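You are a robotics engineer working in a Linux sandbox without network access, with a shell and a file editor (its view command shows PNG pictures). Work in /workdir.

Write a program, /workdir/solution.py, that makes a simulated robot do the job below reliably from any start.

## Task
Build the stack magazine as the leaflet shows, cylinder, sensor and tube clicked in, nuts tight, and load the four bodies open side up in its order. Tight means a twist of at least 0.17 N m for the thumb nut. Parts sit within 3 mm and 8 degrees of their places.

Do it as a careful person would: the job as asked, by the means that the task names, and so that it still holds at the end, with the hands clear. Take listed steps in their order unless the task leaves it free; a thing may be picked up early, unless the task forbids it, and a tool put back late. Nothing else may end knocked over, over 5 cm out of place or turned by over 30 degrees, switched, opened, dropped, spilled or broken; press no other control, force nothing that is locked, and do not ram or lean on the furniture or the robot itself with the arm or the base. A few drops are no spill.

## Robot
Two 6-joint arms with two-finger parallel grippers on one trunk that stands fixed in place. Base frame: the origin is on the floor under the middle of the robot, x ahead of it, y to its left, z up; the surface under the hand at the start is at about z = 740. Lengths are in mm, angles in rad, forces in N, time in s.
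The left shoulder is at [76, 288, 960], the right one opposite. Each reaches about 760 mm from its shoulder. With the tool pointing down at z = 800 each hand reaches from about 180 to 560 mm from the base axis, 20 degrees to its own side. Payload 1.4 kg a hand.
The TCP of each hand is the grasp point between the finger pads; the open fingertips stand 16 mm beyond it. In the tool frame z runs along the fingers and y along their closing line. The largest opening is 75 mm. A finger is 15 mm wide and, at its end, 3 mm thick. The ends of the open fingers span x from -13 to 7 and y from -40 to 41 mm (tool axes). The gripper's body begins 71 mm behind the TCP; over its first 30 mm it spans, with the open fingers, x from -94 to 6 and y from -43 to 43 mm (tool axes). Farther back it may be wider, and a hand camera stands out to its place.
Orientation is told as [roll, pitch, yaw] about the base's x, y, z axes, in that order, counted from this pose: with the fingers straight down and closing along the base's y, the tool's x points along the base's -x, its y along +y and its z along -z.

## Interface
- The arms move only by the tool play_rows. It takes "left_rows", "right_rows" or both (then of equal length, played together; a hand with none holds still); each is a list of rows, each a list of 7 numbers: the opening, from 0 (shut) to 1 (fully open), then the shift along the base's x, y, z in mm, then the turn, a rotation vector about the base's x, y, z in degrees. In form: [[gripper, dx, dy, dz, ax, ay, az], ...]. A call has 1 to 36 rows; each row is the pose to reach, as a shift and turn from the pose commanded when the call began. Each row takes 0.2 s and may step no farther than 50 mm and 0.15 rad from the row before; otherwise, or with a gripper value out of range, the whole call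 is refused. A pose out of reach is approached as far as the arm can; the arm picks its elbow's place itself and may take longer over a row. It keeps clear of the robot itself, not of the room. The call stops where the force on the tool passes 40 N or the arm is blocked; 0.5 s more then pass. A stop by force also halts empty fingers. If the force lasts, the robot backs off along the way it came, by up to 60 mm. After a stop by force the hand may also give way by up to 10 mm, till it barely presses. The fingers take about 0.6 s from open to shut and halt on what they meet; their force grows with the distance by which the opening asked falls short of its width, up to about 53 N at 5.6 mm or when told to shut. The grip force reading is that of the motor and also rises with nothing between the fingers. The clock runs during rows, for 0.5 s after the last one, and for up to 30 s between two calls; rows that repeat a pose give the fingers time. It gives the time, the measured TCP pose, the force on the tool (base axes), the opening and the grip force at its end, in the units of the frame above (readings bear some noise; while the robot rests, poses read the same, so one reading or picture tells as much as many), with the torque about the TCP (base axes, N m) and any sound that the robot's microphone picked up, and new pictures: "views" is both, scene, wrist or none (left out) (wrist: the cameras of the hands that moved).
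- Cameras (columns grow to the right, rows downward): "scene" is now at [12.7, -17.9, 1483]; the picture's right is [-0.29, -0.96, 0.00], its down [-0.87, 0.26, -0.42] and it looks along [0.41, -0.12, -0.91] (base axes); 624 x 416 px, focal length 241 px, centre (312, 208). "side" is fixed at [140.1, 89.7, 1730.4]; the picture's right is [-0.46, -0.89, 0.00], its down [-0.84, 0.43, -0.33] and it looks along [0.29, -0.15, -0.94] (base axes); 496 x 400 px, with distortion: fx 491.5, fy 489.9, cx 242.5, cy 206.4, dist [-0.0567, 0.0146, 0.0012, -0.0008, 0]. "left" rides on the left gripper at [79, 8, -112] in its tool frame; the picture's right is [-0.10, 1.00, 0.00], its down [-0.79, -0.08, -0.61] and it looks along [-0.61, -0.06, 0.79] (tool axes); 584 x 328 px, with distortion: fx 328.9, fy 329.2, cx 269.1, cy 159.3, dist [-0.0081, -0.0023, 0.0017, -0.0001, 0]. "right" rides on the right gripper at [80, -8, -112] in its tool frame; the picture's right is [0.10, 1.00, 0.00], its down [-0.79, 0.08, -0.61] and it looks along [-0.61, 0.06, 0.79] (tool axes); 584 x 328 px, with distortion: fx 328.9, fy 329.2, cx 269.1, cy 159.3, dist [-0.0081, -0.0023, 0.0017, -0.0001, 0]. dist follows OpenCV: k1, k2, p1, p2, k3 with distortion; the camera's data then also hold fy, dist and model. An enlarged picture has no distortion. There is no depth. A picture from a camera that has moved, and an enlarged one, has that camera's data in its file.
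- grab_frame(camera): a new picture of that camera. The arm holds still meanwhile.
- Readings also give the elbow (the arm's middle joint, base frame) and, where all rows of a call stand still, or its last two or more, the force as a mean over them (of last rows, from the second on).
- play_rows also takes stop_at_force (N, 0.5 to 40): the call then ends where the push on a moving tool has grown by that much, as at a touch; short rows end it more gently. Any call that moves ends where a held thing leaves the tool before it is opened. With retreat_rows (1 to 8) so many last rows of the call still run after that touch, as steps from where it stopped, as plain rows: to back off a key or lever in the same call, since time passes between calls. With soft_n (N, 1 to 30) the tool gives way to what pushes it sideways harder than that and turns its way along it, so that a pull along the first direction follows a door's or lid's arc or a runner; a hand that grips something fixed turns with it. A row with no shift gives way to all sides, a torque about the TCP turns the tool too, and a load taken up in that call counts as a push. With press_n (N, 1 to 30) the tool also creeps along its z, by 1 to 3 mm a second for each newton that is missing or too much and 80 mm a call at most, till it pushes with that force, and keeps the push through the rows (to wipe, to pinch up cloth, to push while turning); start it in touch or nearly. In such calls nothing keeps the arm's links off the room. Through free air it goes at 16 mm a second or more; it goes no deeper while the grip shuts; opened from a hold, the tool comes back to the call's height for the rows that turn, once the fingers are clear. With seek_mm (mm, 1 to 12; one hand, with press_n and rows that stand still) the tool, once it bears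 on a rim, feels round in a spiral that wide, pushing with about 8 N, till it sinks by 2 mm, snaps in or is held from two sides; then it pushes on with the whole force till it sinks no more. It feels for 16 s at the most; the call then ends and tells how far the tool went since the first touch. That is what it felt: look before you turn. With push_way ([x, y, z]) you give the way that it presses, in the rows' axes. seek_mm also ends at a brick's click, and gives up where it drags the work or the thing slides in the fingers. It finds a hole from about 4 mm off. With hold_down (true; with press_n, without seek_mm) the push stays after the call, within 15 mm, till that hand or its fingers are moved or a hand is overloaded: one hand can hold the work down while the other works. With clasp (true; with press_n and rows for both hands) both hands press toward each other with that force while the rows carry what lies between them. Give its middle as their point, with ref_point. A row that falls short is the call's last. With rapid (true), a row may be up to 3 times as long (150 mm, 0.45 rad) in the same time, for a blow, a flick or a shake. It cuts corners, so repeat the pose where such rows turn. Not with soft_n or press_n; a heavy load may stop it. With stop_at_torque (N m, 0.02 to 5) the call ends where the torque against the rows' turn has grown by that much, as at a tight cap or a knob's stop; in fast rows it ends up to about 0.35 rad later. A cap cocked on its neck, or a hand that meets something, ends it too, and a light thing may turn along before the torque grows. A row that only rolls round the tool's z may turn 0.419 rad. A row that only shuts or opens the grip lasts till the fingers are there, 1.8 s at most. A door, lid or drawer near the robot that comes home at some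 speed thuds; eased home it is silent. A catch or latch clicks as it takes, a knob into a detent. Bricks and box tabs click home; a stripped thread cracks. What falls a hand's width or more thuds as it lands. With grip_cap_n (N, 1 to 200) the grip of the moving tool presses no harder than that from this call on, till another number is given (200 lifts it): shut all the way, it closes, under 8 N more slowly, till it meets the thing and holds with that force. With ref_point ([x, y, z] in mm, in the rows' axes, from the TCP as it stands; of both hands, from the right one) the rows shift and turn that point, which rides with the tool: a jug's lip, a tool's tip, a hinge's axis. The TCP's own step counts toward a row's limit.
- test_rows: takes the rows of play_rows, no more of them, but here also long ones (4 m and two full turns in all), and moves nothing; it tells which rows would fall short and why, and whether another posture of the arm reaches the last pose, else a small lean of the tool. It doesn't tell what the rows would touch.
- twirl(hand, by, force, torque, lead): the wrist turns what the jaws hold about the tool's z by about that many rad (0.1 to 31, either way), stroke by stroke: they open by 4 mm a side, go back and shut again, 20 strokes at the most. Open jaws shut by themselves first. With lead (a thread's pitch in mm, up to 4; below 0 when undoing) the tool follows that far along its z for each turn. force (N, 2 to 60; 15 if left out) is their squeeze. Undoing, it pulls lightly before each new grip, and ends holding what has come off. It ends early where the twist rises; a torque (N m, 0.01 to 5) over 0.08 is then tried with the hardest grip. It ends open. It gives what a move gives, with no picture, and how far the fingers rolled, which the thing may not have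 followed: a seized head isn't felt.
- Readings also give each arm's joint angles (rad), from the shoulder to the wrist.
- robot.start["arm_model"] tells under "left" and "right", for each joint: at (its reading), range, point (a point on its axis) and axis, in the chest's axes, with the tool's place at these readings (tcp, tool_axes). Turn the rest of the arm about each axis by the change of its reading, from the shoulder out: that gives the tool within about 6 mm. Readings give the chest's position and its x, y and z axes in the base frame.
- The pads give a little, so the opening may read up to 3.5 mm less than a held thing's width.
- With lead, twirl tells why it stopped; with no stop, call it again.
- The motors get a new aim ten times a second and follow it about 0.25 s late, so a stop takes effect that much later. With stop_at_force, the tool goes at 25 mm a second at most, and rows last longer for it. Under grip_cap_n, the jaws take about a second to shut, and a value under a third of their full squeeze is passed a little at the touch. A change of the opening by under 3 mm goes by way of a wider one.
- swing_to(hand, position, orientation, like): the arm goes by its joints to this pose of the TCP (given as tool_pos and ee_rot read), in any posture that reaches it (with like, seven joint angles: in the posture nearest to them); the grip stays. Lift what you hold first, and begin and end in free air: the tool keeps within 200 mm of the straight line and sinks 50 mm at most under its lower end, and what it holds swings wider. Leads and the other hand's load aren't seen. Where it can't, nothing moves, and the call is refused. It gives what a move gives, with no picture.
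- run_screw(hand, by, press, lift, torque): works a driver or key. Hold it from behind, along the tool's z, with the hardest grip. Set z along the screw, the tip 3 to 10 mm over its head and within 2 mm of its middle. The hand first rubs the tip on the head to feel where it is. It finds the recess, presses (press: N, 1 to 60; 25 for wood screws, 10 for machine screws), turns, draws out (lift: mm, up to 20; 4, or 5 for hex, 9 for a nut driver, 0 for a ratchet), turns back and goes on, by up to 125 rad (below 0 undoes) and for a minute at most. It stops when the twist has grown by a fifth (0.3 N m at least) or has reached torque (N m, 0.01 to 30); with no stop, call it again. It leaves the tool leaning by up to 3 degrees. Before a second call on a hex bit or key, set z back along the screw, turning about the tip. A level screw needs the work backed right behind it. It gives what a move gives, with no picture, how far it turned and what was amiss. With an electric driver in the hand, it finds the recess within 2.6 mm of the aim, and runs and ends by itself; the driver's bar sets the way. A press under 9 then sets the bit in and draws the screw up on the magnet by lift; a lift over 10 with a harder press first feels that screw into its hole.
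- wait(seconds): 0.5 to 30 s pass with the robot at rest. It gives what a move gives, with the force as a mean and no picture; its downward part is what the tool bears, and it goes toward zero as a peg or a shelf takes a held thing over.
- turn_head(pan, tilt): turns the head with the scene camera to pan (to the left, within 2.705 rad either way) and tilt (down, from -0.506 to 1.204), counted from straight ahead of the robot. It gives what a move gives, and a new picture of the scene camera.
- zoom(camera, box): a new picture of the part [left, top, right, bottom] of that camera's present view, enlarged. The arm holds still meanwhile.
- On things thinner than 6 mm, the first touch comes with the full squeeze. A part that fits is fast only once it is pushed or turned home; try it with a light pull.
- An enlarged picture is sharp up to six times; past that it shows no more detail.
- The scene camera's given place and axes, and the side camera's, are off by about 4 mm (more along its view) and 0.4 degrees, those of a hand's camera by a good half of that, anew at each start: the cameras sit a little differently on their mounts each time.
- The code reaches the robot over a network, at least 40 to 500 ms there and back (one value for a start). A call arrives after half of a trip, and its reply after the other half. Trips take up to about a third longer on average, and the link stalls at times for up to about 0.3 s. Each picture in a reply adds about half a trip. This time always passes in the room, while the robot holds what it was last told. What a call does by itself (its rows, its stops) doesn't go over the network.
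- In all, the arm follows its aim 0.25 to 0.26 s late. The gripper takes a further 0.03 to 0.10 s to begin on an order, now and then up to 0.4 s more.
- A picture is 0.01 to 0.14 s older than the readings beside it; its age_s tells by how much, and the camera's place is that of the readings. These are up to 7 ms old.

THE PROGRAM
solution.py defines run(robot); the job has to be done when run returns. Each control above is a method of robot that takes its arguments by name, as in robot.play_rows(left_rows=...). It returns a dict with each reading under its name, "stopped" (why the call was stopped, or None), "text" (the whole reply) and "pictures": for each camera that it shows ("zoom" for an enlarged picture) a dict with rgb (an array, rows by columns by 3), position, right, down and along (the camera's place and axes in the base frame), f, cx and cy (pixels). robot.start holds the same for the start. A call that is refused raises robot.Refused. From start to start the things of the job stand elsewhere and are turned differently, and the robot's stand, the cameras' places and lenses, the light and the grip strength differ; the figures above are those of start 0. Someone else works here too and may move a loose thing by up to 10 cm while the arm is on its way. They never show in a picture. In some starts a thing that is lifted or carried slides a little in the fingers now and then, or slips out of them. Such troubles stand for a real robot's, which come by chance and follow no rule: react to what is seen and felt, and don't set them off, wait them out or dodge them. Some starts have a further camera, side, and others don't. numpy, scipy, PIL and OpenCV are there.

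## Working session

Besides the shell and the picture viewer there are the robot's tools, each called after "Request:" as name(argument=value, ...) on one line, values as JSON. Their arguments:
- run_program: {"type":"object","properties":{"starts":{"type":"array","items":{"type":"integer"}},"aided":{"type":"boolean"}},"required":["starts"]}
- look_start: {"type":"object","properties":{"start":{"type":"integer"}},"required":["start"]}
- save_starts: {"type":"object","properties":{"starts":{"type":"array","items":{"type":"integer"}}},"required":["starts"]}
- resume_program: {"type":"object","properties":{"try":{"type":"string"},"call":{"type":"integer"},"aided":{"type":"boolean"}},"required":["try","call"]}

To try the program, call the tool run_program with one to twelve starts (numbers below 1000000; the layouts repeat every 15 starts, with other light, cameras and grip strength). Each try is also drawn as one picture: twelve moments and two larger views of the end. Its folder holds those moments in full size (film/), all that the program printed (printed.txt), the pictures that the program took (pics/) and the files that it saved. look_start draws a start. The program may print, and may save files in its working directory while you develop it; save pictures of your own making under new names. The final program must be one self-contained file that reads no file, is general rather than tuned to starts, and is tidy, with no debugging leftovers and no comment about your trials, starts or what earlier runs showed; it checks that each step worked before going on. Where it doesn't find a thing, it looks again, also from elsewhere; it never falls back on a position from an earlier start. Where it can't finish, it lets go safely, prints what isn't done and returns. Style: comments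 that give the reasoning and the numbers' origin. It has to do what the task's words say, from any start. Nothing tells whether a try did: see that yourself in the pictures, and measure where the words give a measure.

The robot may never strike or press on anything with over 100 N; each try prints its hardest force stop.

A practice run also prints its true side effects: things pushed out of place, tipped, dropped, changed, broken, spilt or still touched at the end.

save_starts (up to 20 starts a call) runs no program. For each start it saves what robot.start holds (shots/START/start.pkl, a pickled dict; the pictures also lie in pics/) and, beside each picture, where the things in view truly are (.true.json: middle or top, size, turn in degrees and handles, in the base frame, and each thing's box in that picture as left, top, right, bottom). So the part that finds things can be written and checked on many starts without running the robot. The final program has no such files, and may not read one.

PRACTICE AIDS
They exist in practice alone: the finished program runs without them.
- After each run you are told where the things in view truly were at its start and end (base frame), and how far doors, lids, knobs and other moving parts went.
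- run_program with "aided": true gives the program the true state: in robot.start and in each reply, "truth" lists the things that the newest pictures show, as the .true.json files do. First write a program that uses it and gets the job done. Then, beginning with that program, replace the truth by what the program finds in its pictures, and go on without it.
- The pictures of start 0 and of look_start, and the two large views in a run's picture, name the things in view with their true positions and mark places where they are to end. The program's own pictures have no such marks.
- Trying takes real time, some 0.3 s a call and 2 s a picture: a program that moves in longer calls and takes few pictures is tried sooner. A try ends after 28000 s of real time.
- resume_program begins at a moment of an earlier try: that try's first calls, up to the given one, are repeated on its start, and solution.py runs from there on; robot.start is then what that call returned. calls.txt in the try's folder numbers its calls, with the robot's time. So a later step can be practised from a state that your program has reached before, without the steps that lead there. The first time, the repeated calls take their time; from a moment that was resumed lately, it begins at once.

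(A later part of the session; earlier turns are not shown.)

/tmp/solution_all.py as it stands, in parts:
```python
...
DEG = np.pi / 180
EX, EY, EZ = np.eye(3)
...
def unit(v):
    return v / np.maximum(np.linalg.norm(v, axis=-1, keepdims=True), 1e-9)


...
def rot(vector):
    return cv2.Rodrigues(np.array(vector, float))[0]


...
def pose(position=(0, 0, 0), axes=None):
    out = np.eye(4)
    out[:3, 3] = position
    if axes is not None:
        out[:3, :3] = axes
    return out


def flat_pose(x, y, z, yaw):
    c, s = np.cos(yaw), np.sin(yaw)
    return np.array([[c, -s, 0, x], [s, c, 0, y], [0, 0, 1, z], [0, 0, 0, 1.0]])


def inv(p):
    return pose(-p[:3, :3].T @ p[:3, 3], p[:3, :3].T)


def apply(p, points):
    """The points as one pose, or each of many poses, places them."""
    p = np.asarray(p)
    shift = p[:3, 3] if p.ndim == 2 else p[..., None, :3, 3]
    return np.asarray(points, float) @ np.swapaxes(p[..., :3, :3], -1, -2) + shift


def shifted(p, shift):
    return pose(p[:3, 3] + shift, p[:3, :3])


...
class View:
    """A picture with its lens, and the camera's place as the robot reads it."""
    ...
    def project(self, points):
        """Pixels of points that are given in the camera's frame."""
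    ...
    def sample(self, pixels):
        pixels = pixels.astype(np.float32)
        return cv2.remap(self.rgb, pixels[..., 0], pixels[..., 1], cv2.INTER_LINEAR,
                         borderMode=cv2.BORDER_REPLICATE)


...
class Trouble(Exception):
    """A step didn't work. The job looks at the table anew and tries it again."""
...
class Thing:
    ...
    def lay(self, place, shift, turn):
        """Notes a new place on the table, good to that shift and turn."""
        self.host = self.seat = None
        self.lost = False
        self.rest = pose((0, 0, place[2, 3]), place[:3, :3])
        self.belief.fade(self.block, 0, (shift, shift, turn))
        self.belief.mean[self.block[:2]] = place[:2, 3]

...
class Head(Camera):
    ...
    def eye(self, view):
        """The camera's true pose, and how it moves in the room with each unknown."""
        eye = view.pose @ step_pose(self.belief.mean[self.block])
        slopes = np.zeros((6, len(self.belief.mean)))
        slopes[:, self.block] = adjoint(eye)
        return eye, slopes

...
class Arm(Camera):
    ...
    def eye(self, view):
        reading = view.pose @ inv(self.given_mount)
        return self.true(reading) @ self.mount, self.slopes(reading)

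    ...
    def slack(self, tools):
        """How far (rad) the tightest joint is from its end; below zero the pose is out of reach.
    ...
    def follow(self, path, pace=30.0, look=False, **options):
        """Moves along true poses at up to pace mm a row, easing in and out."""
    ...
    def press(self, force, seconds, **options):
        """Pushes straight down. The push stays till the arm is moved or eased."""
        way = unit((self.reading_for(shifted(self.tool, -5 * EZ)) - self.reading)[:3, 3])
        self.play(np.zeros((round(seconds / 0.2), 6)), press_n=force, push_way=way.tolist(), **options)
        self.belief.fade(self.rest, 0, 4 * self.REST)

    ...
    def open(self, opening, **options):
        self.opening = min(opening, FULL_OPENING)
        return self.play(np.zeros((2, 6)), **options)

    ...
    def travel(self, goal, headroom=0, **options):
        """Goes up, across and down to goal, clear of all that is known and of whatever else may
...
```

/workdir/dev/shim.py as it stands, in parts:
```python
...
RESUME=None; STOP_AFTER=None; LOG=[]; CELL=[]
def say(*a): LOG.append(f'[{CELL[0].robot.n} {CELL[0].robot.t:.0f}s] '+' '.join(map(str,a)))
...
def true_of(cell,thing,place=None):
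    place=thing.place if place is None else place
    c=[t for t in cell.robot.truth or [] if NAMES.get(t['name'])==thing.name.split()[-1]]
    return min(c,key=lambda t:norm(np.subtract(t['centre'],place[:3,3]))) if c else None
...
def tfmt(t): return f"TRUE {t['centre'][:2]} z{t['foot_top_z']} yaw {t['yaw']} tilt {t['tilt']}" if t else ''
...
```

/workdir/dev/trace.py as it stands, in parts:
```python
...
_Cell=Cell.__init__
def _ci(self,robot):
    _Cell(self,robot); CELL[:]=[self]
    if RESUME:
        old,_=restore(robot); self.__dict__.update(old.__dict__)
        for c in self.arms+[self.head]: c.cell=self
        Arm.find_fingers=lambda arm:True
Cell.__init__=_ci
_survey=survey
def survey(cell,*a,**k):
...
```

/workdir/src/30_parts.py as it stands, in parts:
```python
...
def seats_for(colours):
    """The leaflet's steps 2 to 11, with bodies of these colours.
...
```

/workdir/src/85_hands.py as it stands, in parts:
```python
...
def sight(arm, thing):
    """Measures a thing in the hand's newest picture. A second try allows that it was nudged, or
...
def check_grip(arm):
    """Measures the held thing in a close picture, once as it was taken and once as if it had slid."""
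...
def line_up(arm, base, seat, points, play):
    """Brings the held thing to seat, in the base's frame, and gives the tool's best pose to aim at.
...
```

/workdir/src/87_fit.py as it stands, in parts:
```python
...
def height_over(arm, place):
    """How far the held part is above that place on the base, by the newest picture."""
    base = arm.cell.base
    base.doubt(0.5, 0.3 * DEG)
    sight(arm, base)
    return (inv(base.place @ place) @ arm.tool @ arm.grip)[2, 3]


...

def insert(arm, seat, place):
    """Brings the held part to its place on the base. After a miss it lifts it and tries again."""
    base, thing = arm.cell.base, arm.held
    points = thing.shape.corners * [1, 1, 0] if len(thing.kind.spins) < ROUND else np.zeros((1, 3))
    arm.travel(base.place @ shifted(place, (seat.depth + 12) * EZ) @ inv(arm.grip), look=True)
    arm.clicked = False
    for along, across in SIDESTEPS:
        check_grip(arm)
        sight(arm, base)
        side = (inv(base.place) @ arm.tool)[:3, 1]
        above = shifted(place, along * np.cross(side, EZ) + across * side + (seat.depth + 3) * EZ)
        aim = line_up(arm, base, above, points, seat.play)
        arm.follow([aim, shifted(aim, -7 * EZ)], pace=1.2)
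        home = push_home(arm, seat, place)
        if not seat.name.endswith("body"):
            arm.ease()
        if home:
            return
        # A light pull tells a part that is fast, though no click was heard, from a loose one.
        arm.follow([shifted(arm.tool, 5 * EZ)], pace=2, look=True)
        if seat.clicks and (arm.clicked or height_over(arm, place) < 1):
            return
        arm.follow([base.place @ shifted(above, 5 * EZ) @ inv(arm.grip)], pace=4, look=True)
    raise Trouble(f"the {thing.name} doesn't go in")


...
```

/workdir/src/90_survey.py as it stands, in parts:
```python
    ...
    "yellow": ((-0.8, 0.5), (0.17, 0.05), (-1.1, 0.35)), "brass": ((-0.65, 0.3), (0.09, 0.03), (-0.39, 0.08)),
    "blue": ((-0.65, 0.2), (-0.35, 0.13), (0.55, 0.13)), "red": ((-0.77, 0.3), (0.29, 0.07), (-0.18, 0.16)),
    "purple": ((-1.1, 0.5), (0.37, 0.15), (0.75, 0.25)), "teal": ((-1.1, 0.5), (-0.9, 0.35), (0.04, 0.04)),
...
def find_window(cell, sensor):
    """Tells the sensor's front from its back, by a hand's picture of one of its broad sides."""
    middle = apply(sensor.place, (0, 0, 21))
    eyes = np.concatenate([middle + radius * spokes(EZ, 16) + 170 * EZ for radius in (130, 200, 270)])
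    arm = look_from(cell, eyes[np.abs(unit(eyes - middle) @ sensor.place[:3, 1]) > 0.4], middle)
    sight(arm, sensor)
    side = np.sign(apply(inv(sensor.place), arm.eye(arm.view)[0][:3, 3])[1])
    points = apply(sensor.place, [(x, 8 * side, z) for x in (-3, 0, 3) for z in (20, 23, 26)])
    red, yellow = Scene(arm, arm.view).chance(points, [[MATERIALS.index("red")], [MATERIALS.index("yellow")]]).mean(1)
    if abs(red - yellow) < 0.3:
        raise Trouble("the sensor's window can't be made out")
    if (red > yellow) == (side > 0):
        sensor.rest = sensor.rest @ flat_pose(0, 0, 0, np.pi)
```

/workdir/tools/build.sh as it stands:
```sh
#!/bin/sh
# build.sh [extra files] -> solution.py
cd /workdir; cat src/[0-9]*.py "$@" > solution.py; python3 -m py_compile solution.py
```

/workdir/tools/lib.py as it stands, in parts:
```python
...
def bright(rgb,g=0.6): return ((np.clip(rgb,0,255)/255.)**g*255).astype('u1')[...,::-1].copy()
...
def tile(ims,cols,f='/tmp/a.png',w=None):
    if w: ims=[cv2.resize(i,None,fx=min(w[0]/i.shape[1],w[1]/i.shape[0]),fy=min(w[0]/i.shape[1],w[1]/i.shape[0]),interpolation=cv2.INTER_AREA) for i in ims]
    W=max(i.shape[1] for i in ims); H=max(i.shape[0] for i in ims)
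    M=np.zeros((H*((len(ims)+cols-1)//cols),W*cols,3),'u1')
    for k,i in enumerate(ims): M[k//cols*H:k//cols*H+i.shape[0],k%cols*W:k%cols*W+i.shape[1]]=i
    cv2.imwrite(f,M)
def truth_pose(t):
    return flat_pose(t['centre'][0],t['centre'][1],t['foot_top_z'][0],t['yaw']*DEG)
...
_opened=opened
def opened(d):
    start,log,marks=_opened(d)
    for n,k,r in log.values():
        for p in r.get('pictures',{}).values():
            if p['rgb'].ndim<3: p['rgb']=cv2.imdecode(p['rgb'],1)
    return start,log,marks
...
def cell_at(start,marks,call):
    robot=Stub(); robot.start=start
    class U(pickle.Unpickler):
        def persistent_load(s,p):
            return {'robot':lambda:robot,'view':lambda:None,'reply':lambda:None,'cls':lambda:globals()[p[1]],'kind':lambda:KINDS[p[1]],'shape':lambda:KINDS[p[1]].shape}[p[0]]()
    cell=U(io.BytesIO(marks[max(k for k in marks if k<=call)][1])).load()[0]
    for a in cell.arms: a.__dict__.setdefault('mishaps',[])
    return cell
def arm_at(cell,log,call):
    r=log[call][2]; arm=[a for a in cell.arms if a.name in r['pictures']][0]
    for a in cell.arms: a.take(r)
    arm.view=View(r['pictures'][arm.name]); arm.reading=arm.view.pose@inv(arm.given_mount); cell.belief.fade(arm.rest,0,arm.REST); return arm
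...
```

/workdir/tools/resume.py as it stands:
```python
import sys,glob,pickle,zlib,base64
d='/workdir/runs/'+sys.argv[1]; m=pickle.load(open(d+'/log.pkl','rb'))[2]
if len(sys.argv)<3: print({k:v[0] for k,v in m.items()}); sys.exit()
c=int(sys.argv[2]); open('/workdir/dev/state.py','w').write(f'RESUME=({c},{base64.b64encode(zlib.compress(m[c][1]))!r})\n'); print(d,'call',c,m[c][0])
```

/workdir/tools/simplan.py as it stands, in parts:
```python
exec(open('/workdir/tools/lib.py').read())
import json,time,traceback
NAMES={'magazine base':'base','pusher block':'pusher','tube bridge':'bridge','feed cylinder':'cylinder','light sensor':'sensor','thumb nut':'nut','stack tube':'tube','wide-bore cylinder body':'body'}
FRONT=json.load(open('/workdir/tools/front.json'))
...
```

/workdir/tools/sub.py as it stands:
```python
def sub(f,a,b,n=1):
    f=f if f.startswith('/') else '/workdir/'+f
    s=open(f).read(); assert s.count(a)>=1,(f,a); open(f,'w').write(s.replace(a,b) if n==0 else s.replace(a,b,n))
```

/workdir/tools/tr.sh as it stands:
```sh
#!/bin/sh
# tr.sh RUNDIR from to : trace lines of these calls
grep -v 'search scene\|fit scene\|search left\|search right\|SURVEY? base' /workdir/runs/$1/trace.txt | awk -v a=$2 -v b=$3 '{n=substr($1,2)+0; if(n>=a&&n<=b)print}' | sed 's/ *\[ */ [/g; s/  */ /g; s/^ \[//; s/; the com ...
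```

```bash
cd /workdir; export OMP_NUM_THREADS=1; cat > /tmp/q.py <<'E'
exec(open('/workdir/tools/lib.py').read())
import re
ims=[]
for d in sorted(glob.glob('/workdir/runs/032_*')):
    d=d.split('/')[-1]; tr=open(f'/workdir/runs/{d}/trace.txt').read()
    calls=[(int(m[0]),m[1]) for m in re.findall(r"\[(\d+) \d+s\]\s+(window|!!!!! TROUBLE the sensor's window)",tr)]
    if not calls: continue
    start,log,marks=_opened(d)
    for c,w in calls:
        r=log[c][2]; name=[n for n in r['pictures']][0]; p=r['pictures'][name]; p['rgb']=cv2.imdecode(p['rgb'],1); v=View(p)
        rgb=v.rgb+8; yel=(np.log(rgb[...,2]/rgb[...,1])<-0.5)&(np.log(rgb[...,0]/rgb[...,1])>0.05)
        t=[t for t in r['truth'] if t['name']=='light sensor'][0]
        px=v.project(apply(inv(v.pose),t['centre'])); x,y=np.clip(px.astype(int),50,v.size-51)
        im=cv2.resize(bright(v.rgb[y-50:y+50,x-50:x+50],0.8),None,fx=2.6,fy=2.6,interpolation=cv2.INTER_CUBIC)
        cv2.putText(im,f'{d[-2:]} {c} {w[:3]} {t["yaw"]}',(3,14),0,0.5,(0,0,255)); ims.append(im)
tile(ims,6)
E
python3 /tmp/q.py
```

```text
(no output)
```

View /tmp/a.png

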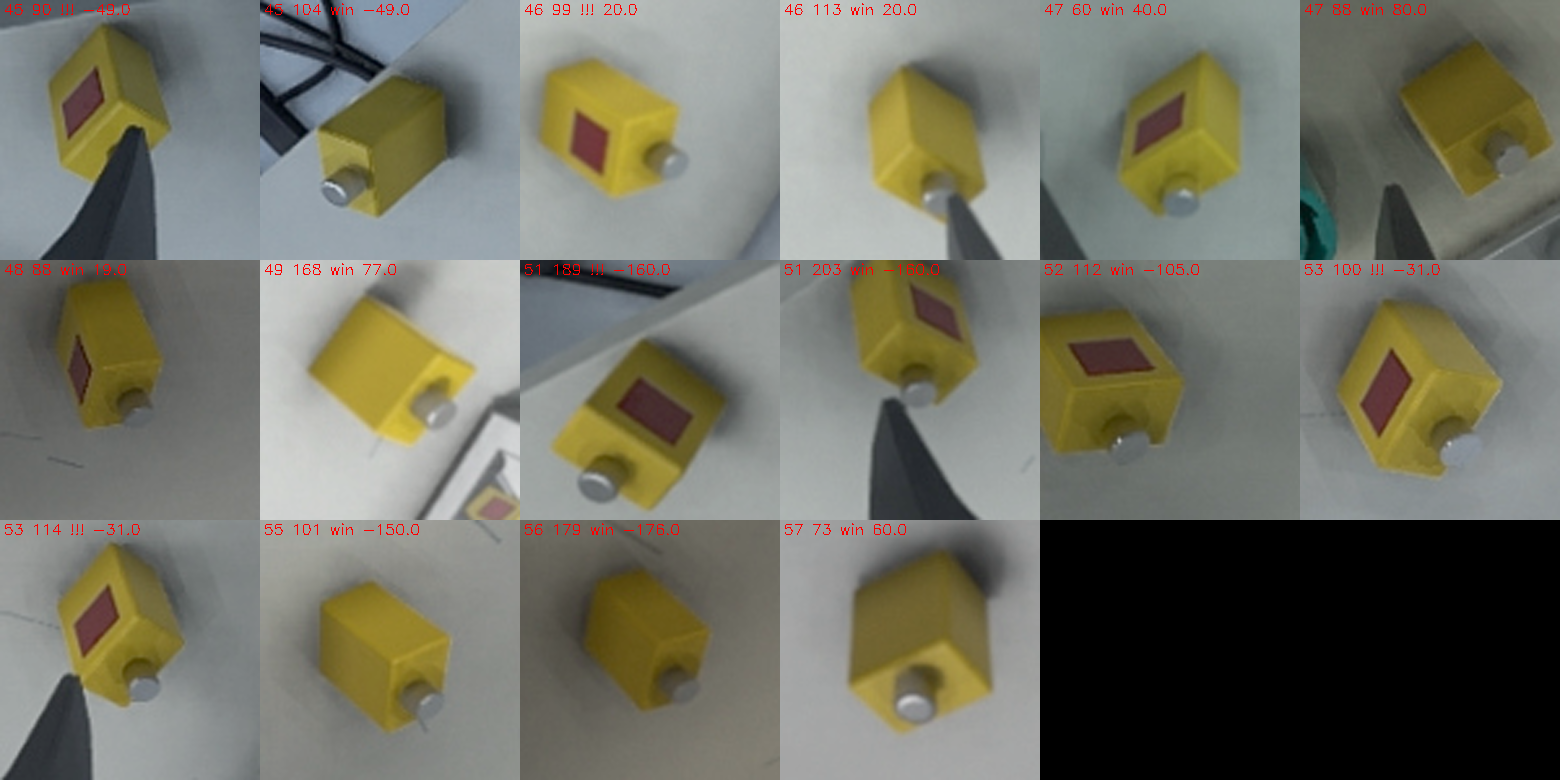

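```bash
cd /workdir; export OMP_NUM_THREADS=1; cat > /tmp/e5.py <<'E'
exec(open('/workdir/tools/sub.py').read())
def cut(f,x,y,new):
    a=open('/workdir/'+f).read(); i=a.index(x); j=a.index(y,i) if y else len(a)
    open('/workdir/'+f,'w').write(a[:i]+new+a[j:])
cut('src/90_survey.py','    side = np.sign(apply(inv(sensor.place)',None,'''    place = inv(arm.eye(arm.view)[0]) @ sensor.place
    side = np.sign(inv(place)[1, 3])
    patches = [[(x, 8 * side, middle + z) for x in (-3, 0, 3) for z in (-3, 0, 3)] for middle in (23, 9)]
    r, g, b = np.log(np.median(arm.view.sample(arm.view.project(apply(place, patches))), 1) + 8).T
    redder = (r - g)[0] - (r - g)[1]  # about 0.5 for the window against the yellow below it
    if (r - b).min() < 0.25 or 0.12 < redder < 0.25:
        raise Trouble("the sensor's window can't be made out")
    if (redder > 0.2) == (side > 0):
        sensor.rest = sensor.rest @ flat_pose(0, 0, 0, np.pi)
''')
sub('src/90_survey.py','"red": ((-0.77, 0.3), (0.29, 0.07), (-0.18, 0.16))','"red": ((-0.85, 0.35), (0.45, 0.2), (-0.1, 0.18))')
E
python3 /tmp/e5.py; grep -n "^def cut" tools/sub.py || cat >> tools/sub.py <<'E'
def cut(f,x,y,new):
    f=f if f.startswith('/') else '/workdir/'+f
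    a=open(f).read(); i=a.index(x); j=a.index(y,i) if y else len(a)
    open(f,'w').write(a[:i]+new+a[j:])
E
cat > /tmp/q.py <<'E'
exec(open('/workdir/tools/lib.py').read())
import re
for d in sorted(glob.glob('/workdir/runs/032_*')):
    d=d.split('/')[-1]; tr=open(f'/workdir/runs/{d}/trace.txt').read()
    calls=[(int(m[0]),m[1]) for m in re.findall(r"\[(\d+) \d+s\]\s+(window|!!!!! TROUBLE the sensor's window)",tr)]
    if not calls: continue
    start,log,marks=_opened(d)
    for c,w in calls:
        r=log[c][2]; name=[n for n in r['pictures']][0]; p=r['pictures'][name]; p['rgb']=cv2.imdecode(p['rgb'],1)
        cell=cell_at(start,marks,c); arm=arm_at(cell,log,c); sensor=[t for t in cell.things if t.name=='sensor'][0]
        t=[t for t in r['truth'] if t['name']=='light sensor'][0]; sensor.lay(truth_pose(t),5,0.1); arm.held=None
        sight(arm,sensor)
        place = inv(arm.eye(arm.view)[0]) @ sensor.place
        side = np.sign(inv(place)[1, 3])
        patches = [[(x, 8 * side, middle + z) for x in (-3, 0, 3) for z in (-3, 0, 3)] for middle in (23, 9)]
        R, g, b = np.log(np.median(arm.view.sample(arm.view.project(apply(place, patches))), 1) + 8).T
        print(d[-2:],c,side,'redder',round((R-g)[0]-(R-g)[1],2),'r-b',R-b,'r-g',R-g,'b-g',b-g)
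E
python3 /tmp/q.py
```

```text
45 90 -1.0 redder 0.37 r-b [0.37 0.9 ] r-g [0.45 0.07] b-g [ 0.07 -0.82]
45 104 1.0 redder -0.01 r-b [0.81 0.89] r-g [0.06 0.07] b-g [-0.74 -0.82]
46 99 -1.0 redder 0.59 r-b [0.7  1.33] r-g [0.73 0.14] b-g [ 0.02 -1.2 ]
46 113 1.0 redder -0.01 r-b [0.98 0.97] r-g [0.09 0.1 ] b-g [-0.89 -0.87]
47 60 -1.0 redder 0.35 r-b [0.43 1.02] r-g [0.43 0.07] b-g [-0.01 -0.95]
47 88 1.0 redder -0.01 r-b [1.29 1.36] r-g [0.14 0.15] b-g [-1.15 -1.21]
48 88 -1.0 redder 0.28 r-b [0.42 0.94] r-g [0.41 0.13] b-g [-0.01 -0.81]
49 168 1.0 redder 0.01 r-b [1.3  1.33] r-g [0.16 0.15] b-g [-1.14 -1.18]
51 189 -1.0 redder 0.38 r-b [0.45 1.11] r-g [0.48 0.11] b-g [ 0.03 -1.  ]
51 203 -1.0 redder 0.3 r-b [0.38 0.95] r-g [0.39 0.09] b-g [ 0.01 -0.87]
52 112 -1.0 redder 0.33 r-b [0.48 1.19] r-g [0.44 0.12] b-g [-0.03 -1.07]
53 100 -1.0 redder 0.5 r-b [0.57 1.22] r-g [0.62 0.13] b-g [ 0.05 -1.09]
53 114 -1.0 redder 0.44 r-b [0.53 1.16] r-g [0.58 0.14] b-g [ 0.05 -1.03]
55 101 1.0 redder 0.01 r-b [1.19 1.16] r-g [0.16 0.15] b-g [-1.04 -1.01]
56 179 1.0 redder -0.01 r-b [1.47 1.56] r-g [0.19 0.2 ] b-g [-1.28 -1.35]
57 73 1.0 redder 0.01 r-b [0.92 0.9 ] r-g [0.14 0.13] b-g [-0.77 -0.77]
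```

```bash
cd /workdir; export OMP_NUM_THREADS=1; cat > /tmp/e6.py <<'E'
exec(open('/workdir/tools/sub.py').read())
cut('src/90_survey.py','    redder = ',None,'''    bluer = (b - g)[0] - (b - g)[1]  # about 1 for the window against the yellow below it
    if (r - b).min() < 0.2 or 0.25 < bluer < 0.5:
        raise Trouble("the sensor's window can't be made out")
    if (bluer > 0.4) == (side > 0):
        sensor.rest = sensor.rest @ flat_pose(0, 0, 0, np.pi)
''')
sub('src/90_survey.py','(0.45, 0.2), (-0.1, 0.18))','(0.42, 0.15), (-0.08, 0.16))')
f='src/87_fit.py'
sub(f,'''def insert(arm''','''def edge_first(arm, aim):
    """Poses that lead the tube into its bore from aim, 3 mm above it.

    The bore leaves it only 0.5 mm a side. Tipped by 7 degrees, its low edge dips 3 mm into the
    bore; pushed that way, it is centred by the bore's wall, slides in and is set upright.
    """
    bottom, level = (aim @ arm.grip)[:3, 3], unit(aim[:3, 1] * [1, 1, 0])
    steps = ((-3, 3, 7), (-3, -5.5, 7), (3.5, -6.5, 7), (3, -10, 7), (0.5, -11, 0))  # ahead, up, degrees
    ways = [[pose(bottom + ahead * np.cross(axis, EZ) + up * EZ, rot(tip * DEG * axis)) @ pose(-bottom) @ aim
             for ahead, up, tip in steps] for axis in (level, -level)]
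    return max(ways, key=lambda way: arm.slack(np.array(way)).min())


def insert(arm''')
sub(f,'''        arm.follow([aim, shifted(aim, -7 * EZ)], pace=1.2)
''','''        if seat.name == "tube":
            arm.follow(edge_first(arm, aim), pace=1.6)
        else:
            arm.follow([aim, shifted(aim, -7 * EZ)], pace=1.2)
''')
sub('dev/trace.py','''        for c in self.arms+[self.head]: c.cell=self
''','''        for c in self.arms+[self.head]: c.cell=self
        if 'fixtures' in self.__dict__: self.easel=self.__dict__.pop('fixtures')[:1]
        for s,n in zip(self.seats,seats_for(['purple','yellow','teal','purple'])): s.spins,s.holds=n.spins,n.holds
''')
E
python3 /tmp/e6.py; cat > dev/e_tube.py <<'E'
def insert(arm, seat, place):
    base, thing = arm.cell.base, arm.held
    points = np.zeros((1, 3))
    arm.travel(base.place @ shifted(place, (seat.depth + 12) * EZ) @ inv(arm.grip), look=True)
    arm.clicked=False
    for mode,along,across in [('edge',0,0),('edge',1.5,0),('edge',-1.5,0),('edge',0,1.5),('edge',0,-1.5),('edge',2.5,0),('edge',-2.5,0),('edge',0,2.5),('edge',0,-2.5),('edge',1.5,1.5),('edge',-1.5,-1.5),('straight',0,0),('seek',1.5,1.5)]:
        check_grip(arm); sight(arm, base)
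        side = (inv(base.place) @ arm.tool)[:3, 1]
        above = shifted(place, along * np.cross(side, EZ) + across * side + (seat.depth + 3) * EZ)
        aim = line_up(arm, base, above, points, 0.8)
        say('>>>',mode,along,across,'side',side.round(2))
        if mode=='edge': arm.follow(edge_first(arm,aim),pace=1.6,look=True)
        elif mode=='straight': arm.follow([aim, shifted(aim, -9 * EZ)], pace=1.2,look=True)
        else:
            arm.follow([aim, shifted(aim, -3 * EZ)], pace=1.2); arm.press(8,3,seek_mm=6,views='wrist'); say([l for l in arm.reply['text'].split('\n') if 'touch' in l])
        h=height_over(arm,place); say('<<<',round(h,1),tfmt(true_of(arm.cell,thing,base.place@place)))
        if arm.clicked: say('CLICKED'); 
        arm.follow([shifted(arm.tool,(seat.depth+6-h)*EZ)],pace=2,look=True)
        h=height_over(arm,place)
        if h<8: say('stuck'); break
    raise Enough
E
for s in 45 46 48 55 56 57; do python3 tools/resume.py 032_start$s | grep -o "[0-9]*: 'plan tube'" | tr '\n' ' '; echo $s; done; tools/tr.sh 032_start57 486 560 130 | head -70
```

```text
315: 'plan tube' 45
293: 'plan tube' 46
278: 'plan tube' 48
495: 'plan tube' 55
415: 'plan tube' 56
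486: 'plan tube' 570: 'plan tube' 585: 'plan tube' 600: 'plan tube' 615: 'plan tube' 630: 'plan tube' 57
486 1183s] ===== tube:r lean 20/20 w48 cost 1.0 from [581. -178.] to [397. 21.] 52
488 1192s] fit right tube sup 0.78 innov [-1.6 3.5 -1.4] [-0. 0. 0.]
491 1200s] took tube in 5 w 46.2 gf 57.9
493 1204s] held tube d1 sup 1.00 [-0.2 -0. -0.1] [0.1 -0.2 -0. ] w 46.2
495 1213s] lined in 2 [-0.6 0.5 1.5] [0.1 0.1 0.3]
497 1218s] at [-0.6 0.4 10.1] [-0. -0.1 0.4] F [-0.2, -0.6, 7.2]
498 1221s] at [-0.6 0.4 10.1] [0.2 0.2 0.4] F [-1.3, -0.7, 0.7]
500 1223s] held tube d1 sup 1.00 [0. -0. -0.4] [0.1 0.3 -0. ] w 46.2
501 1228s] lined in 1 [0.4 -0.4 1.4] [0.2 -0.2 -0.2]
503 1234s] at [-0.5 0.3 10.2] [-0. -0.2 0.1] F [0.8, 0.2, 8.1]
504 1237s] at [-0.3 0.2 10. ] [0.2 -0. 0.2] F [-0.3, -0.2, -0.2]
506 1239s] held tube d1 sup 0.99 [0. -0. -0.5] [0.1 0.3 -0. ] w 46.2
509 1253s] lined in 3 [0.2 -0.2 1. ] [0. 0. -0.2]
511 1258s] at [0. 0.5 10.3] [0. -0.2 -0.3] F [-1.8, -1.6, 6.3]
512 1262s] at [0.1 1.7 10.3] [0.2 0. -0.3] F [1.3, 0.5, -0.6]
514 1264s] held tube d1 sup 1.00 [0.1 0. -0.6] [-0. 0.4 0. ] w 46.2
516 1272s] lined in 2 [-0.2 0. -0.7] [-0.1 -0. -0.2]
518 1278s] at [-0.2 -0. 10.4] [0. -0.2 -0.3] F [0.2, 0.6, 7.1]
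519 1281s] at [-0.1 0.2 10.3] [0.1 -0. -0.3] F [-1.1, -1.0, 1.3]
521 1283s] held tube d1 sup 1.00 [0.1 -0. -0.7] [0. 0.3 -0. ] w 46.2
524 1296s] lined in 3 [-0.4 -0.1 -1. ] [-0.1 -0.1 0.1]
526 1301s] at [-1.2 0.2 10.5] [0. -0.2 0.1] F [0.1, 1.7, 5.9]
527 1304s] at [-1.1 0.6 10.7] [0.1 -0.1 0.1] F [-1.8, -1.6, -0.1]
529 1306s] held tube d1 sup 1.00 [0.1 -0. -0.8] [0.1 0.4 -0. ] w 46.2
530 1311s] lined in 1 [0.1 0.2 2.1] [-0.3 0.2 -0.4]
532 1317s] at [0.7 -0.9 10.7] [0.2 -0.1 0. ] F [-1.1, -1.7, 6.3]
533 1320s] at [0.8 -0.6 11.5] [0.2 0.1 0.1] F [0.5, 1.7, 0.0]
535 1322s] held tube d1 sup 0.99 [0.2 0. -0.9] [0. 0.3 -0. ] w 46.2
540 1344s] lined in 5 [0.4 -0. -0.6] [0.2 -0. 0.1]
542 1350s] at [0. 2.1 9.3] [0.4 -0.2 -0. ] F [0.3, 0.5, 10.0]
543 1353s] at [-0. 2.3 9.5] [0.4 -0. 0. ] F [-3.0, -2.5, -0.2]
545 1355s] held tube d1 sup 0.98 [0. 0. 0.2] [-0. -0.1 0. ] w 46.2
548 1368s] lined in 3 [-0.8 0.3 -0. ] [0. -0.1 0. ]
550 1373s] at [-0.6 -1.7 10.7] [0.1 -0.3 0. ] F [1.3, 0.1, 7.8]
551 1376s] at [-0.4 -1.1 11.2] [0.2 -0.1 0.1] F [-2.7, -2.1, -0.1]
552 1378s] !!!!! TROUBLE the tube doesn't go in < run run work fill insert
553 1380s] set aside tube
```

```bash
cd /workdir; python3 tools/resume.py 032_start57 486 && tools/build.sh dev/shim.py dev/state.py dev/e_tube.py dev/trace.py
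```

```text
/workdir/runs/032_start57 call 486 plan tube
```

Request:
resume_program(try="032_start57", call=486, aided=true)

```text
start 57: the program ran to its end; ended at 1183 s after 0 calls; force stops 0; side effects: none; picture: runs/033_start57/film.png
truly, at the start (base frame, mm): magazine base middle [483.0, 30.0, 771.0], turned -85.0 degrees; pusher block middle [423.0, 243.0, 751.0], turned 59.0 degrees; tube bridge middle [338.0, 41.0, 747.0], turned -1.0 degrees; wide-bore cylinder body middle [431.0, -196.0, 752.0], turned -133.0 degrees; wide-bore cylinder body middle [383.0, -368.0, 752.0], turned -110.0 degrees; wide-bore cylinder body middle [497.0, -297.0, 752.0], turned -51.0 degrees; wide-bore cylinder body middle [347.0, -207.0, 752.0], turned 20.0 degrees; feed cylinder middle [597.0, -8.0, 756.0], turned -87.0 degrees; light sensor middle [297.0, -66.0, 761.0], turned 60.0 degrees; thumb nut middle [270.0, 43.0, 746.0], turned 175.0 degrees; thumb nut middle [363.0, -293.0, 746.0], turned -108.0 degrees; stack tube middle [580.0, -178.0, 782.0], turned -159.0 degrees
truly, at the end (base frame, mm): magazine base middle [428.0, -11.0, 771.0], turned -49.0 degrees; pusher block middle [430.0, -13.0, 763.0], turned -48.0 degrees; tube bridge middle [399.0, 23.0, 785.0], turned 132.0 degrees; wide-bore cylinder body middle [431.0, -196.0, 752.0], turned -133.0 degrees; wide-bore cylinder body middle [383.0, -368.0, 752.0], turned -110.0 degrees; wide-bore cylinder body middle [497.0, -297.0, 752.0], turned -51.0 degrees; wide-bore cylinder body middle [347.0, -207.0, 752.0], turned 20.0 degrees; feed cylinder middle [471.0, -59.0, 774.0], turned -48.0 degrees; light sensor middle [398.0, 93.0, 769.0], turned -49.0 degrees;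 thumb nut middle [442.0, 61.0, 798.0], turned -102.0 degrees; thumb nut middle [355.0, -16.0, 798.0], turned 73.0 degrees; stack tube middle [580.0, -178.0, 782.0], turned -159.0 degrees; magazine leaflet middle [761.0, 63.0, 873.0], turned -85.0 degrees
Traceback (most recent call last):
  File "solution.py", line 2524, in run
    try: _run(robot)
         ~~~~^^^^^^^
  File "solution.py", line 2359, in run
    cell = Cell(robot)
  File "solution.py", line 2502, in _ci
    _Cell(self,robot); CELL[:]=[self]
    ~~~~~^^^^^^^^^^^^
  File "solution.py", line 1319, in __init__
    self.head = Head(self)
                ~~~~^^^^^^
  File "solution.py", line 1005, in __init__
    super().__init__(cell, "scene")
    ~~~~~~~~~~~~~~~~^^^^^^^^^^^^^^^
  File "solution.py", line 962, in __init__
    self.view = View(cell.robot.start["pictures"][name])  # the newest whole picture
                     ~~~~~~~~~~~~~~~~~~~~~~~~~~~~^^^^^^
KeyError: 'scene'

calls 486 t 0
```

```bash
cd /workdir; python3 - <<'E'
exec(open('/workdir/tools/sub.py').read())
sub('dev/trace.py','''    _Cell(self,robot); CELL[:]=[self]
''','''    CELL[:]=[self]
    if not RESUME: _Cell(self,robot)
''')
E
tools/build.sh dev/shim.py dev/state.py dev/e_tube.py dev/trace.py
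```

```text
(no output)
```

Request:
resume_program(try="032_start57", call=486, aided=true)

```text
start 57: the program ran to its end; ended at 1590 s after 89 calls; force stops 0; side effects: mg tube is still touched; picture: runs/034_start57/film.png
truly, at the start (base frame, mm): magazine base middle [483.0, 30.0, 771.0], turned -85.0 degrees; pusher block middle [423.0, 243.0, 751.0], turned 59.0 degrees; tube bridge middle [338.0, 41.0, 747.0], turned -1.0 degrees; wide-bore cylinder body middle [431.0, -196.0, 752.0], turned -133.0 degrees; wide-bore cylinder body middle [383.0, -368.0, 752.0], turned -110.0 degrees; wide-bore cylinder body middle [497.0, -297.0, 752.0], turned -51.0 degrees; wide-bore cylinder body middle [347.0, -207.0, 752.0], turned 20.0 degrees; feed cylinder middle [597.0, -8.0, 756.0], turned -87.0 degrees; light sensor middle [297.0, -66.0, 761.0], turned 60.0 degrees; thumb nut middle [270.0, 43.0, 746.0], turned 175.0 degrees; thumb nut middle [363.0, -293.0, 746.0], turned -108.0 degrees; stack tube middle [580.0, -178.0, 782.0], turned -159.0 degrees
truly, at the end (base frame, mm): magazine base middle [428.0, -11.0, 771.0], turned -49.0 degrees; pusher block middle [430.0, -13.0, 763.0], turned -48.0 degrees; tube bridge middle [399.0, 23.0, 785.0], turned 132.0 degrees; wide-bore cylinder body middle [431.0, -196.0, 752.0], turned -133.0 degrees; wide-bore cylinder body middle [383.0, -368.0, 752.0], turned -110.0 degrees; wide-bore cylinder body middle [497.0, -297.0, 752.0], turned -51.0 degrees; wide-bore cylinder body middle [347.0, -207.0, 752.0], turned 20.0 degrees; feed cylinder middle [471.0, -59.0, 774.0], turned -48.0 degrees; light sensor middle [398.0, 93.0, 769.0], turned -49.0 degrees; thumb nut middle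 [442.0, 61.0, 798.0], turned -102.0 degrees; thumb nut middle [355.0, -16.0, 798.0], turned 73.0 degrees; stack tube middle [403.0, 28.0, 834.0], turned 3.0 degrees; magazine leaflet middle [761.0, 63.0, 873.0], turned -85.0 degrees
calls 575 t 1589.7
```

```bash
cd /workdir; d=$(ls runs | tail -1); tools/tr.sh $d 0 9999 140 | grep -v "held tube"
```

```text
489 0s] ===== tube:r lean 10/10 w48 cost 1.1 from [581. -178.] to [397. 21.] 172
494 1200s] took tube in 5 w 46.8 gf 58.1
497 1210s] fit right base sup 0.55 innov [0.7 1.2 -0.4] [0. 0.1 -0.4]
498 1216s] fit right base sup 0.58 innov [1.6 -0.1 0.3] [-0. -0. -0.1]
499 1220s] fit right base sup 0.57 innov [0.6 0.1 0.1] [-0. -0. -0.1]
499 1220s] lined in 2 [-0.9 -0.3 0.1] [0.1 0.1 -0.1]
499 1220s] >>> edge 0 0 side [0.33 0.94 0. ]
501 1235s] at [0.6 -0.2 1.2] [0.1 0.4 0.3] F [1.7, 2.0, 0.8]
501 1235s] <<< 1.2 TRUE [400.0, 22.0] z [783.0, 868.0] yaw 3.0 tilt 1
502 1239s] fit right base sup 0.59 innov [-0.5 0.2 0.2] [0. -0. 0.1]
502 1239s] at [0. -0.1 14.8] [0.2 0.3 0.2] F [-0.3, -0.9, -0.6]
503 1239s] fit right base sup 0.59 innov [-0. 0. 0.] [0. -0. 0.]
504 1245s] fit right base sup 0.57 innov [0.8 -0.1 -0.1] [0. 0. -0.]
504 1245s] lined in 1 [-0.3 -0. 1.1] [-0.1 -0. -0.2]
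504 1245s] >>> edge 1.5 0 side [0.34 0.94 -0. ]
506 1259s] at [0.8 -0. 1.6] [0.1 0.4 -0. ] F [1.1, 0.3, -0.2]
506 1259s] <<< 1.6 TRUE [400.0, 22.0] z [783.0, 868.0] yaw 3.0 tilt 1
507 1263s] fit right base sup 0.57 innov [1.1 0.1 0.2] [-0. 0. -0.1]
507 1263s] at [1.5 -0.6 13.1] [-0. 0.2 -0.1] F [0.9, 0.0, -1.8]
508 1263s] fit right base sup 0.57 innov [0. 0. 0.] [-0. 0. -0.]
509 1268s] fit right base sup 0.60 innov [0. -0.1 -0.1] [-0. -0. 0.]
509 1268s] lined in 1 [0.5 0.1 2.9] [0.2 -0.3 -0.1]
509 1268s] >>> edge -1.5 0 side [0.34 0.94 -0. ]
511 1284s] at [0.4 -0. 1. ] [0.1 0. 0.4] F [2.5, 1.8, 0.8]
511 1284s] <<< 1.0 TRUE [400.0, 22.0] z [783.0, 867.0] yaw 3.0 tilt 1
512 1287s] fit right base sup 0.59 innov [-0.2 0.2 0.1] [0. 0. 0.]
512 1287s] at [-0.2 1.5 14.8] [0. 0.1 0.3] F [-0.3, 0.6, -1.1]
513 1287s] fit right base sup 0.59 innov [-0. 0. 0.] [0. 0. 0.]
514 1293s] fit right base sup 0.58 innov [0.8 -0.4 -0.1] [-0. -0. -0.1]
515 1298s] fit right base sup 0.55 innov [0.2 -0.2 -0.2] [-0. -0. -0.]
516 1303s] fit right base sup 0.58 innov [-0.8 0.2 -0. ] [-0. -0. 0.]
516 1303s] lined in 3 [0.6 0.6 -0.5] [0. -0. -0.]
516 1303s] >>> edge 0 1.5 side [0.34 0.94 -0. ]
518 1318s] fit right base sup 0.57 innov [-0.5 -0.8 -1. ] [-0.1 -0.1 0.1]
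518 1318s] at [-3. 2.7 9.2] [0.4 1.8 0.4] F [-2.8, -3.2, 9.2]
518 1318s] <<< 9.2 TRUE [400.0, 25.0] z [790.0, 877.0] yaw 3.0 tilt 3
519 1321s] fit right base sup 0.59 innov [0.1 0.1 -0.1] [-0. 0. 0.]
519 1321s] at [-2.6 2.6 10. ] [0.3 1.1 0.4] F [-2.1, -2.2, -0.6]
520 1321s] fit right base sup 0.59 innov [-0. 0. -0.] [-0. 0. 0.]
521 1327s] fit right base sup 0.58 innov [-0.1 -0. -0.1] [-0. 0. -0.1]
522 1332s] fit right base sup 0.58 innov [1.1 -0. 0. ] [0. -0. -0.1]
522 1332s] lined in 2 [0.1 0.4 -0.8] [0.1 -0.1 0.1]
522 1332s] >>> edge 0 -1.5 side [0.33 0.94 -0. ]
524 1347s] at [0.6 -0.3 1.4] [0.3 0.5 0.1] F [2.1, 1.2, 0.4]
524 1347s] <<< 1.4 TRUE [400.0, 21.0] z [783.0, 868.0] yaw 3.0 tilt 1
525 1351s] fit right base sup 0.56 innov [0.1 0.4 0.7] [-0. 0. 0.]
525 1351s] at [-0.5 -2.1 14.2] [0.2 0.5 0.1] F [4.8, 4.0, -0.2]
526 1351s] fit right base sup 0.57 innov [0. 0. 0.1] [-0. 0. 0.]
527 1357s] fit right base sup 0.57 innov [1.7 0.1 -0.1] [0. -0. -0.1]
528 1362s] fit right base sup 0.56 innov [0.2 -0.2 -0. ] [-0. 0. -0.]
529 1367s] fit right base sup 0.56 innov [-0.3 0.1 0. ] [-0. 0. 0.]
529 1367s] lined in 3 [1. -0.2 0.2] [0. -0.2 -0. ]
529 1367s] >>> edge 2.5 0 side [0.34 0.94 -0. ]
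531 1381s] at [0.7 0. 2.6] [0.4 1. 0.2] F [-2.4, -1.2, -0.3]
531 1381s] <<< 2.6 TRUE [400.0, 21.0] z [784.0, 870.0] yaw 3.0 tilt 2
532 1385s] fit right base sup 0.57 innov [1.4 -0.1 0.2] [0. 0. -0.1]
532 1385s] at [1.7 -0.8 13.3] [-0.1 0.3 -0.1] F [0.1, 0.2, 0.0]
533 1385s] fit right base sup 0.57 innov [0. 0. 0.] [0. 0. -0.]
534 1390s] fit right base sup 0.59 innov [0.4 -0.2 -0.1] [-0. -0. 0.]
535 1395s] fit right base sup 0.60 innov [0.5 0.2 0.1] [-0. -0. 0.]
535 1395s] lined in 2 [0.7 -0.2 -0. ] [0.1 0. -0. ]
535 1395s] >>> edge -2.5 0 side [0.34 0.94 -0.01]
537 1410s] fit right base sup 0.58 innov [-1.7 -0.6 -1. ] [-0.1 -0. 0.2]
537 1410s] at [-5. 2.7 9. ] [1. 1.6 0.3] F [0.4, -3.0, 8.8]
537 1410s] <<< 9.0 TRUE [398.0, 26.0] z [790.0, 877.0] yaw 3.0 tilt 3
538 1413s] fit right base sup 0.58 innov [-0.9 -0.1 -0. ] [-0. -0. 0.]
538 1413s] at [-3.3 2.6 9.8] [0.8 0.9 0.3] F [-2.3, -1.8, 0.3]
539 1413s] fit right base sup 0.58 innov [-0. 0. -0.] [-0. -0. 0.]
540 1419s] fit right base sup 0.58 innov [-0.5 0.3 -0. ] [-0. 0. -0.1]
541 1423s] fit right base sup 0.57 innov [0.5 0.2 0.1] [0. -0. -0.1]
541 1423s] lined in 2 [-0.2 0.8 0.3] [0. -0.4 -0.1]
541 1423s] >>> edge 0 2.5 side [0.34 0.94 0. ]
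543 1438s] fit right base sup 0.59 innov [-0.1 -0.9 -0.7] [-0.1 -0.1 -0. ]
543 1438s] at [-3.6 4.6 9.4] [0.8 1.7 0.2] F [1.1, -0.1, 9.4]
543 1438s] <<< 9.4 TRUE [401.0, 27.0] z [791.0, 878.0] yaw 3.0 tilt 3
544 1441s] fit right base sup 0.60 innov [-0.1 0.1 -0.2] [-0.1 -0. -0.1]
544 1441s] at [-2. 4.7 10.1] [0.7 0.9 0.3] F [-3.7, -2.4, 2.5]
547 1451s] fit right base sup 0.57 innov [0.9 -0. -0.1] [0. 0. -0.]
548 1456s] fit right base sup 0.57 innov [0.7 0.2 0.3] [-0. -0. -0.]
548 1456s] lined in 3 [0.6 -0.3 -1.3] [-0.1 -0.3 0.1]
548 1456s] >>> edge 0 -2.5 side [0.34 0.94 0. ]
550 1471s] at [0.5 -0.4 1.4] [0.9 0.2 0.3] F [-1.1, -0.9, 0.0]
550 1471s] <<< 1.4 TRUE [399.0, 21.0] z [783.0, 868.0] yaw 3.0 tilt 1
551 1474s] fit right base sup 0.58 innov [-0.2 0.3 0.2] [-0. -0. 0.1]
551 1474s] at [0.2 -2.3 13.7] [0.4 0.3 0.2] F [1.1, -0.1, -1.6]
552 1474s] fit right base sup 0.58 innov [-0. 0. 0.] [-0. -0. 0.]
553 1481s] fit right base sup 0.58 innov [0.2 0.1 -0. ] [0. 0. -0.]
554 1486s] fit right base sup 0.57 innov [0.9 0.1 0.1] [0. -0. -0.1]
554 1486s] lined in 2 [-0.5 0.2 -0.7] [0.1 -0.1 -0.2]
554 1486s] >>> edge 1.5 1.5 side [0.34 0.94 0. ]
556 1500s] fit right base sup 0.59 innov [-0.5 0.1 -0.2] [-0. 0. 0.]
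556 1500s] at [0.7 0.4 1.5] [0.2 0.6 0.3] F [-3.4, -1.5, 0.1]
556 1500s] <<< 1.5 TRUE [400.0, 22.0] z [783.0, 868.0] yaw 3.0 tilt 1
557 1505s] fit right base sup 0.57 innov [0.4 0.1 0.3] [-0. 0. -0.]
557 1505s] at [1.8 -0.1 12.3] [0. 0.2 0.4] F [1.0, 0.9, -1.7]
558 1505s] fit right base sup 0.57 innov [0. 0. 0.] [-0. 0. 0.]
559 1510s] fit right base sup 0.59 innov [-0.1 -0.2 0.1] [-0. 0. 0.]
560 1515s] fit right base sup 0.60 innov [0.5 -0.3 0. ] [-0. -0. -0.]
561 1520s] fit right base sup 0.58 innov [0.3 0.1 0.3] [-0. -0. 0.]
561 1520s] lined in 3 [0.1 -0.5 0.4] [-0.1 -0.2 -0.1]
561 1520s] >>> edge -1.5 -1.5 side [0.34 0.94 -0. ]
563 1535s] fit right base sup 0.59 innov [-1. -0.3 -0.8] [-0.1 -0. 0.2]
563 1535s] at [-3.5 1.8 9.1] [0.6 1.3 0.1] F [-3.8, -4.4, 8.4]
563 1535s] <<< 9.1 TRUE [399.0, 25.0] z [791.0, 877.0] yaw 3.0 tilt 2
564 1537s] at [-3.2 1.5 9.8] [0.3 0.9 0.1] F [-3.0, -1.9, 0.6]
566 1543s] fit right base sup 0.58 innov [0.7 0.1 0.1] [0. 0. -0.1]
567 1548s] fit right base sup 0.58 innov [0.2 0.2 0. ] [0. 0. -0.1]
568 1553s] fit right base sup 0.58 innov [1.3 -0.2 0.2] [0. 0. -0.1]
568 1553s] lined in 3 [0.6 -0.8 -0.5] [-0.1 -0.3 -0.3]
568 1553s] >>> straight 0 0 side [0.34 0.94 -0. ]
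569 1556s] at [0.6 -0.1 4. ] [-0.1 -0.3 -0.2] F [-1.9, -1.0, 0.5]
569 1556s] <<< 4.0 TRUE [400.0, 22.0] z [786.0, 870.0] yaw 3.0 tilt 0
570 1560s] fit right base sup 0.60 innov [-0.7 0.4 0.3] [-0. 0. 0.1]
570 1560s] at [0.5 -0.3 12.4] [-0.1 -0.3 -0.2] F [0.3, -0.4, -1.1]
571 1560s] fit right base sup 0.60 innov [-0. 0. 0.1] [-0. 0. 0.]
572 1567s] fit right base sup 0.56 innov [0.4 -0.2 -0. ] [-0. 0. -0.]
572 1567s] lined in 1 [0.3 0.2 3.8] [0.1 -0.1 0.3]
572 1567s] >>> seek 1.5 1.5 side [0.35 0.94 -0. ]
574 1586s] ['the right tool went since the first touch: [0.2, 5.5, 0.0]']
574 1586s] at [-2.2 4.1 9.9] [-0.2 0.7 -0.4] F [-5.7, -5.8, 9.0]
574 1586s] <<< 9.9 TRUE [401.0, 27.0] z [792.0, 877.0] yaw 3.0 tilt 1
575 1590s] fit right base sup 0.60 innov [-0.9 -0.4 -0.1] [-0. -0. 0.]
575 1590s] at [-2.5 5.9 10.1] [-0.2 0.5 -0.3] F [-0.1, 0.4, 1.1]
```

```bash
cd /workdir; python3 - <<'E'
exec(open('/workdir/tools/sub.py').read())
sub('src/87_fit.py','((-3, 3, 7), (-3, -5.5, 7), (3.5, -6.5, 7), (3, -10, 7), (0.5, -11, 0))','((-6, 4.5, 9), (-6, -10, 9), (4.5, -11, 9), (3.5, -12, 5), (0.5, -11.5, 0))')
cut('dev/e_tube.py',"[('edge',0,0)","        check_grip","[('edge',0,0),('edge',0,2.5),('edge',-2.5,0),('edge',-1.5,-1.5),('edge',0,1.5),('edge',2.5,0),('edge',0,-2.5),('edge',-1.5,1.5),('edge',1.5,1.5),('edge',1.5,-1.5)]:\n")
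E
tools/build.sh dev/shim.py dev/state.py dev/e_tube.py dev/trace.py
```

```text
(no output)
```

Request:
resume_program(try="032_start57", call=486, aided=true)

```text
start 57: the program ran to its end; ended at 1582 s after 91 calls; force stops 0; side effects: mg tube is still touched; picture: runs/035_start57/film.png
truly, at the start (base frame, mm): magazine base middle [483.0, 30.0, 771.0], turned -85.0 degrees; pusher block middle [423.0, 243.0, 751.0], turned 59.0 degrees; tube bridge middle [338.0, 41.0, 747.0], turned -1.0 degrees; wide-bore cylinder body middle [431.0, -196.0, 752.0], turned -133.0 degrees; wide-bore cylinder body middle [383.0, -368.0, 752.0], turned -110.0 degrees; wide-bore cylinder body middle [497.0, -297.0, 752.0], turned -51.0 degrees; wide-bore cylinder body middle [347.0, -207.0, 752.0], turned 20.0 degrees; feed cylinder middle [597.0, -8.0, 756.0], turned -87.0 degrees; light sensor middle [297.0, -66.0, 761.0], turned 60.0 degrees; thumb nut middle [270.0, 43.0, 746.0], turned 175.0 degrees; thumb nut middle [363.0, -293.0, 746.0], turned -108.0 degrees; stack tube middle [580.0, -178.0, 782.0], turned -159.0 degrees
truly, at the end (base frame, mm): magazine base middle [428.0, -11.0, 771.0], turned -49.0 degrees; pusher block middle [430.0, -13.0, 763.0], turned -48.0 degrees; tube bridge middle [399.0, 23.0, 785.0], turned 132.0 degrees; wide-bore cylinder body middle [431.0, -196.0, 752.0], turned -133.0 degrees; wide-bore cylinder body middle [383.0, -368.0, 752.0], turned -110.0 degrees; wide-bore cylinder body middle [497.0, -297.0, 752.0], turned -51.0 degrees; wide-bore cylinder body middle [347.0, -207.0, 752.0], turned 20.0 degrees; feed cylinder middle [471.0, -59.0, 774.0], turned -48.0 degrees; light sensor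 middle [398.0, 93.0, 769.0], turned -49.0 degrees; thumb nut middle [442.0, 61.0, 798.0], turned -102.0 degrees; thumb nut middle [355.0, -16.0, 798.0], turned 73.0 degrees; stack tube middle [399.0, 19.0, 836.0], turned 3.0 degrees; magazine leaflet middle [761.0, 63.0, 873.0], turned -85.0 degrees
calls 577 t 1581.9
```

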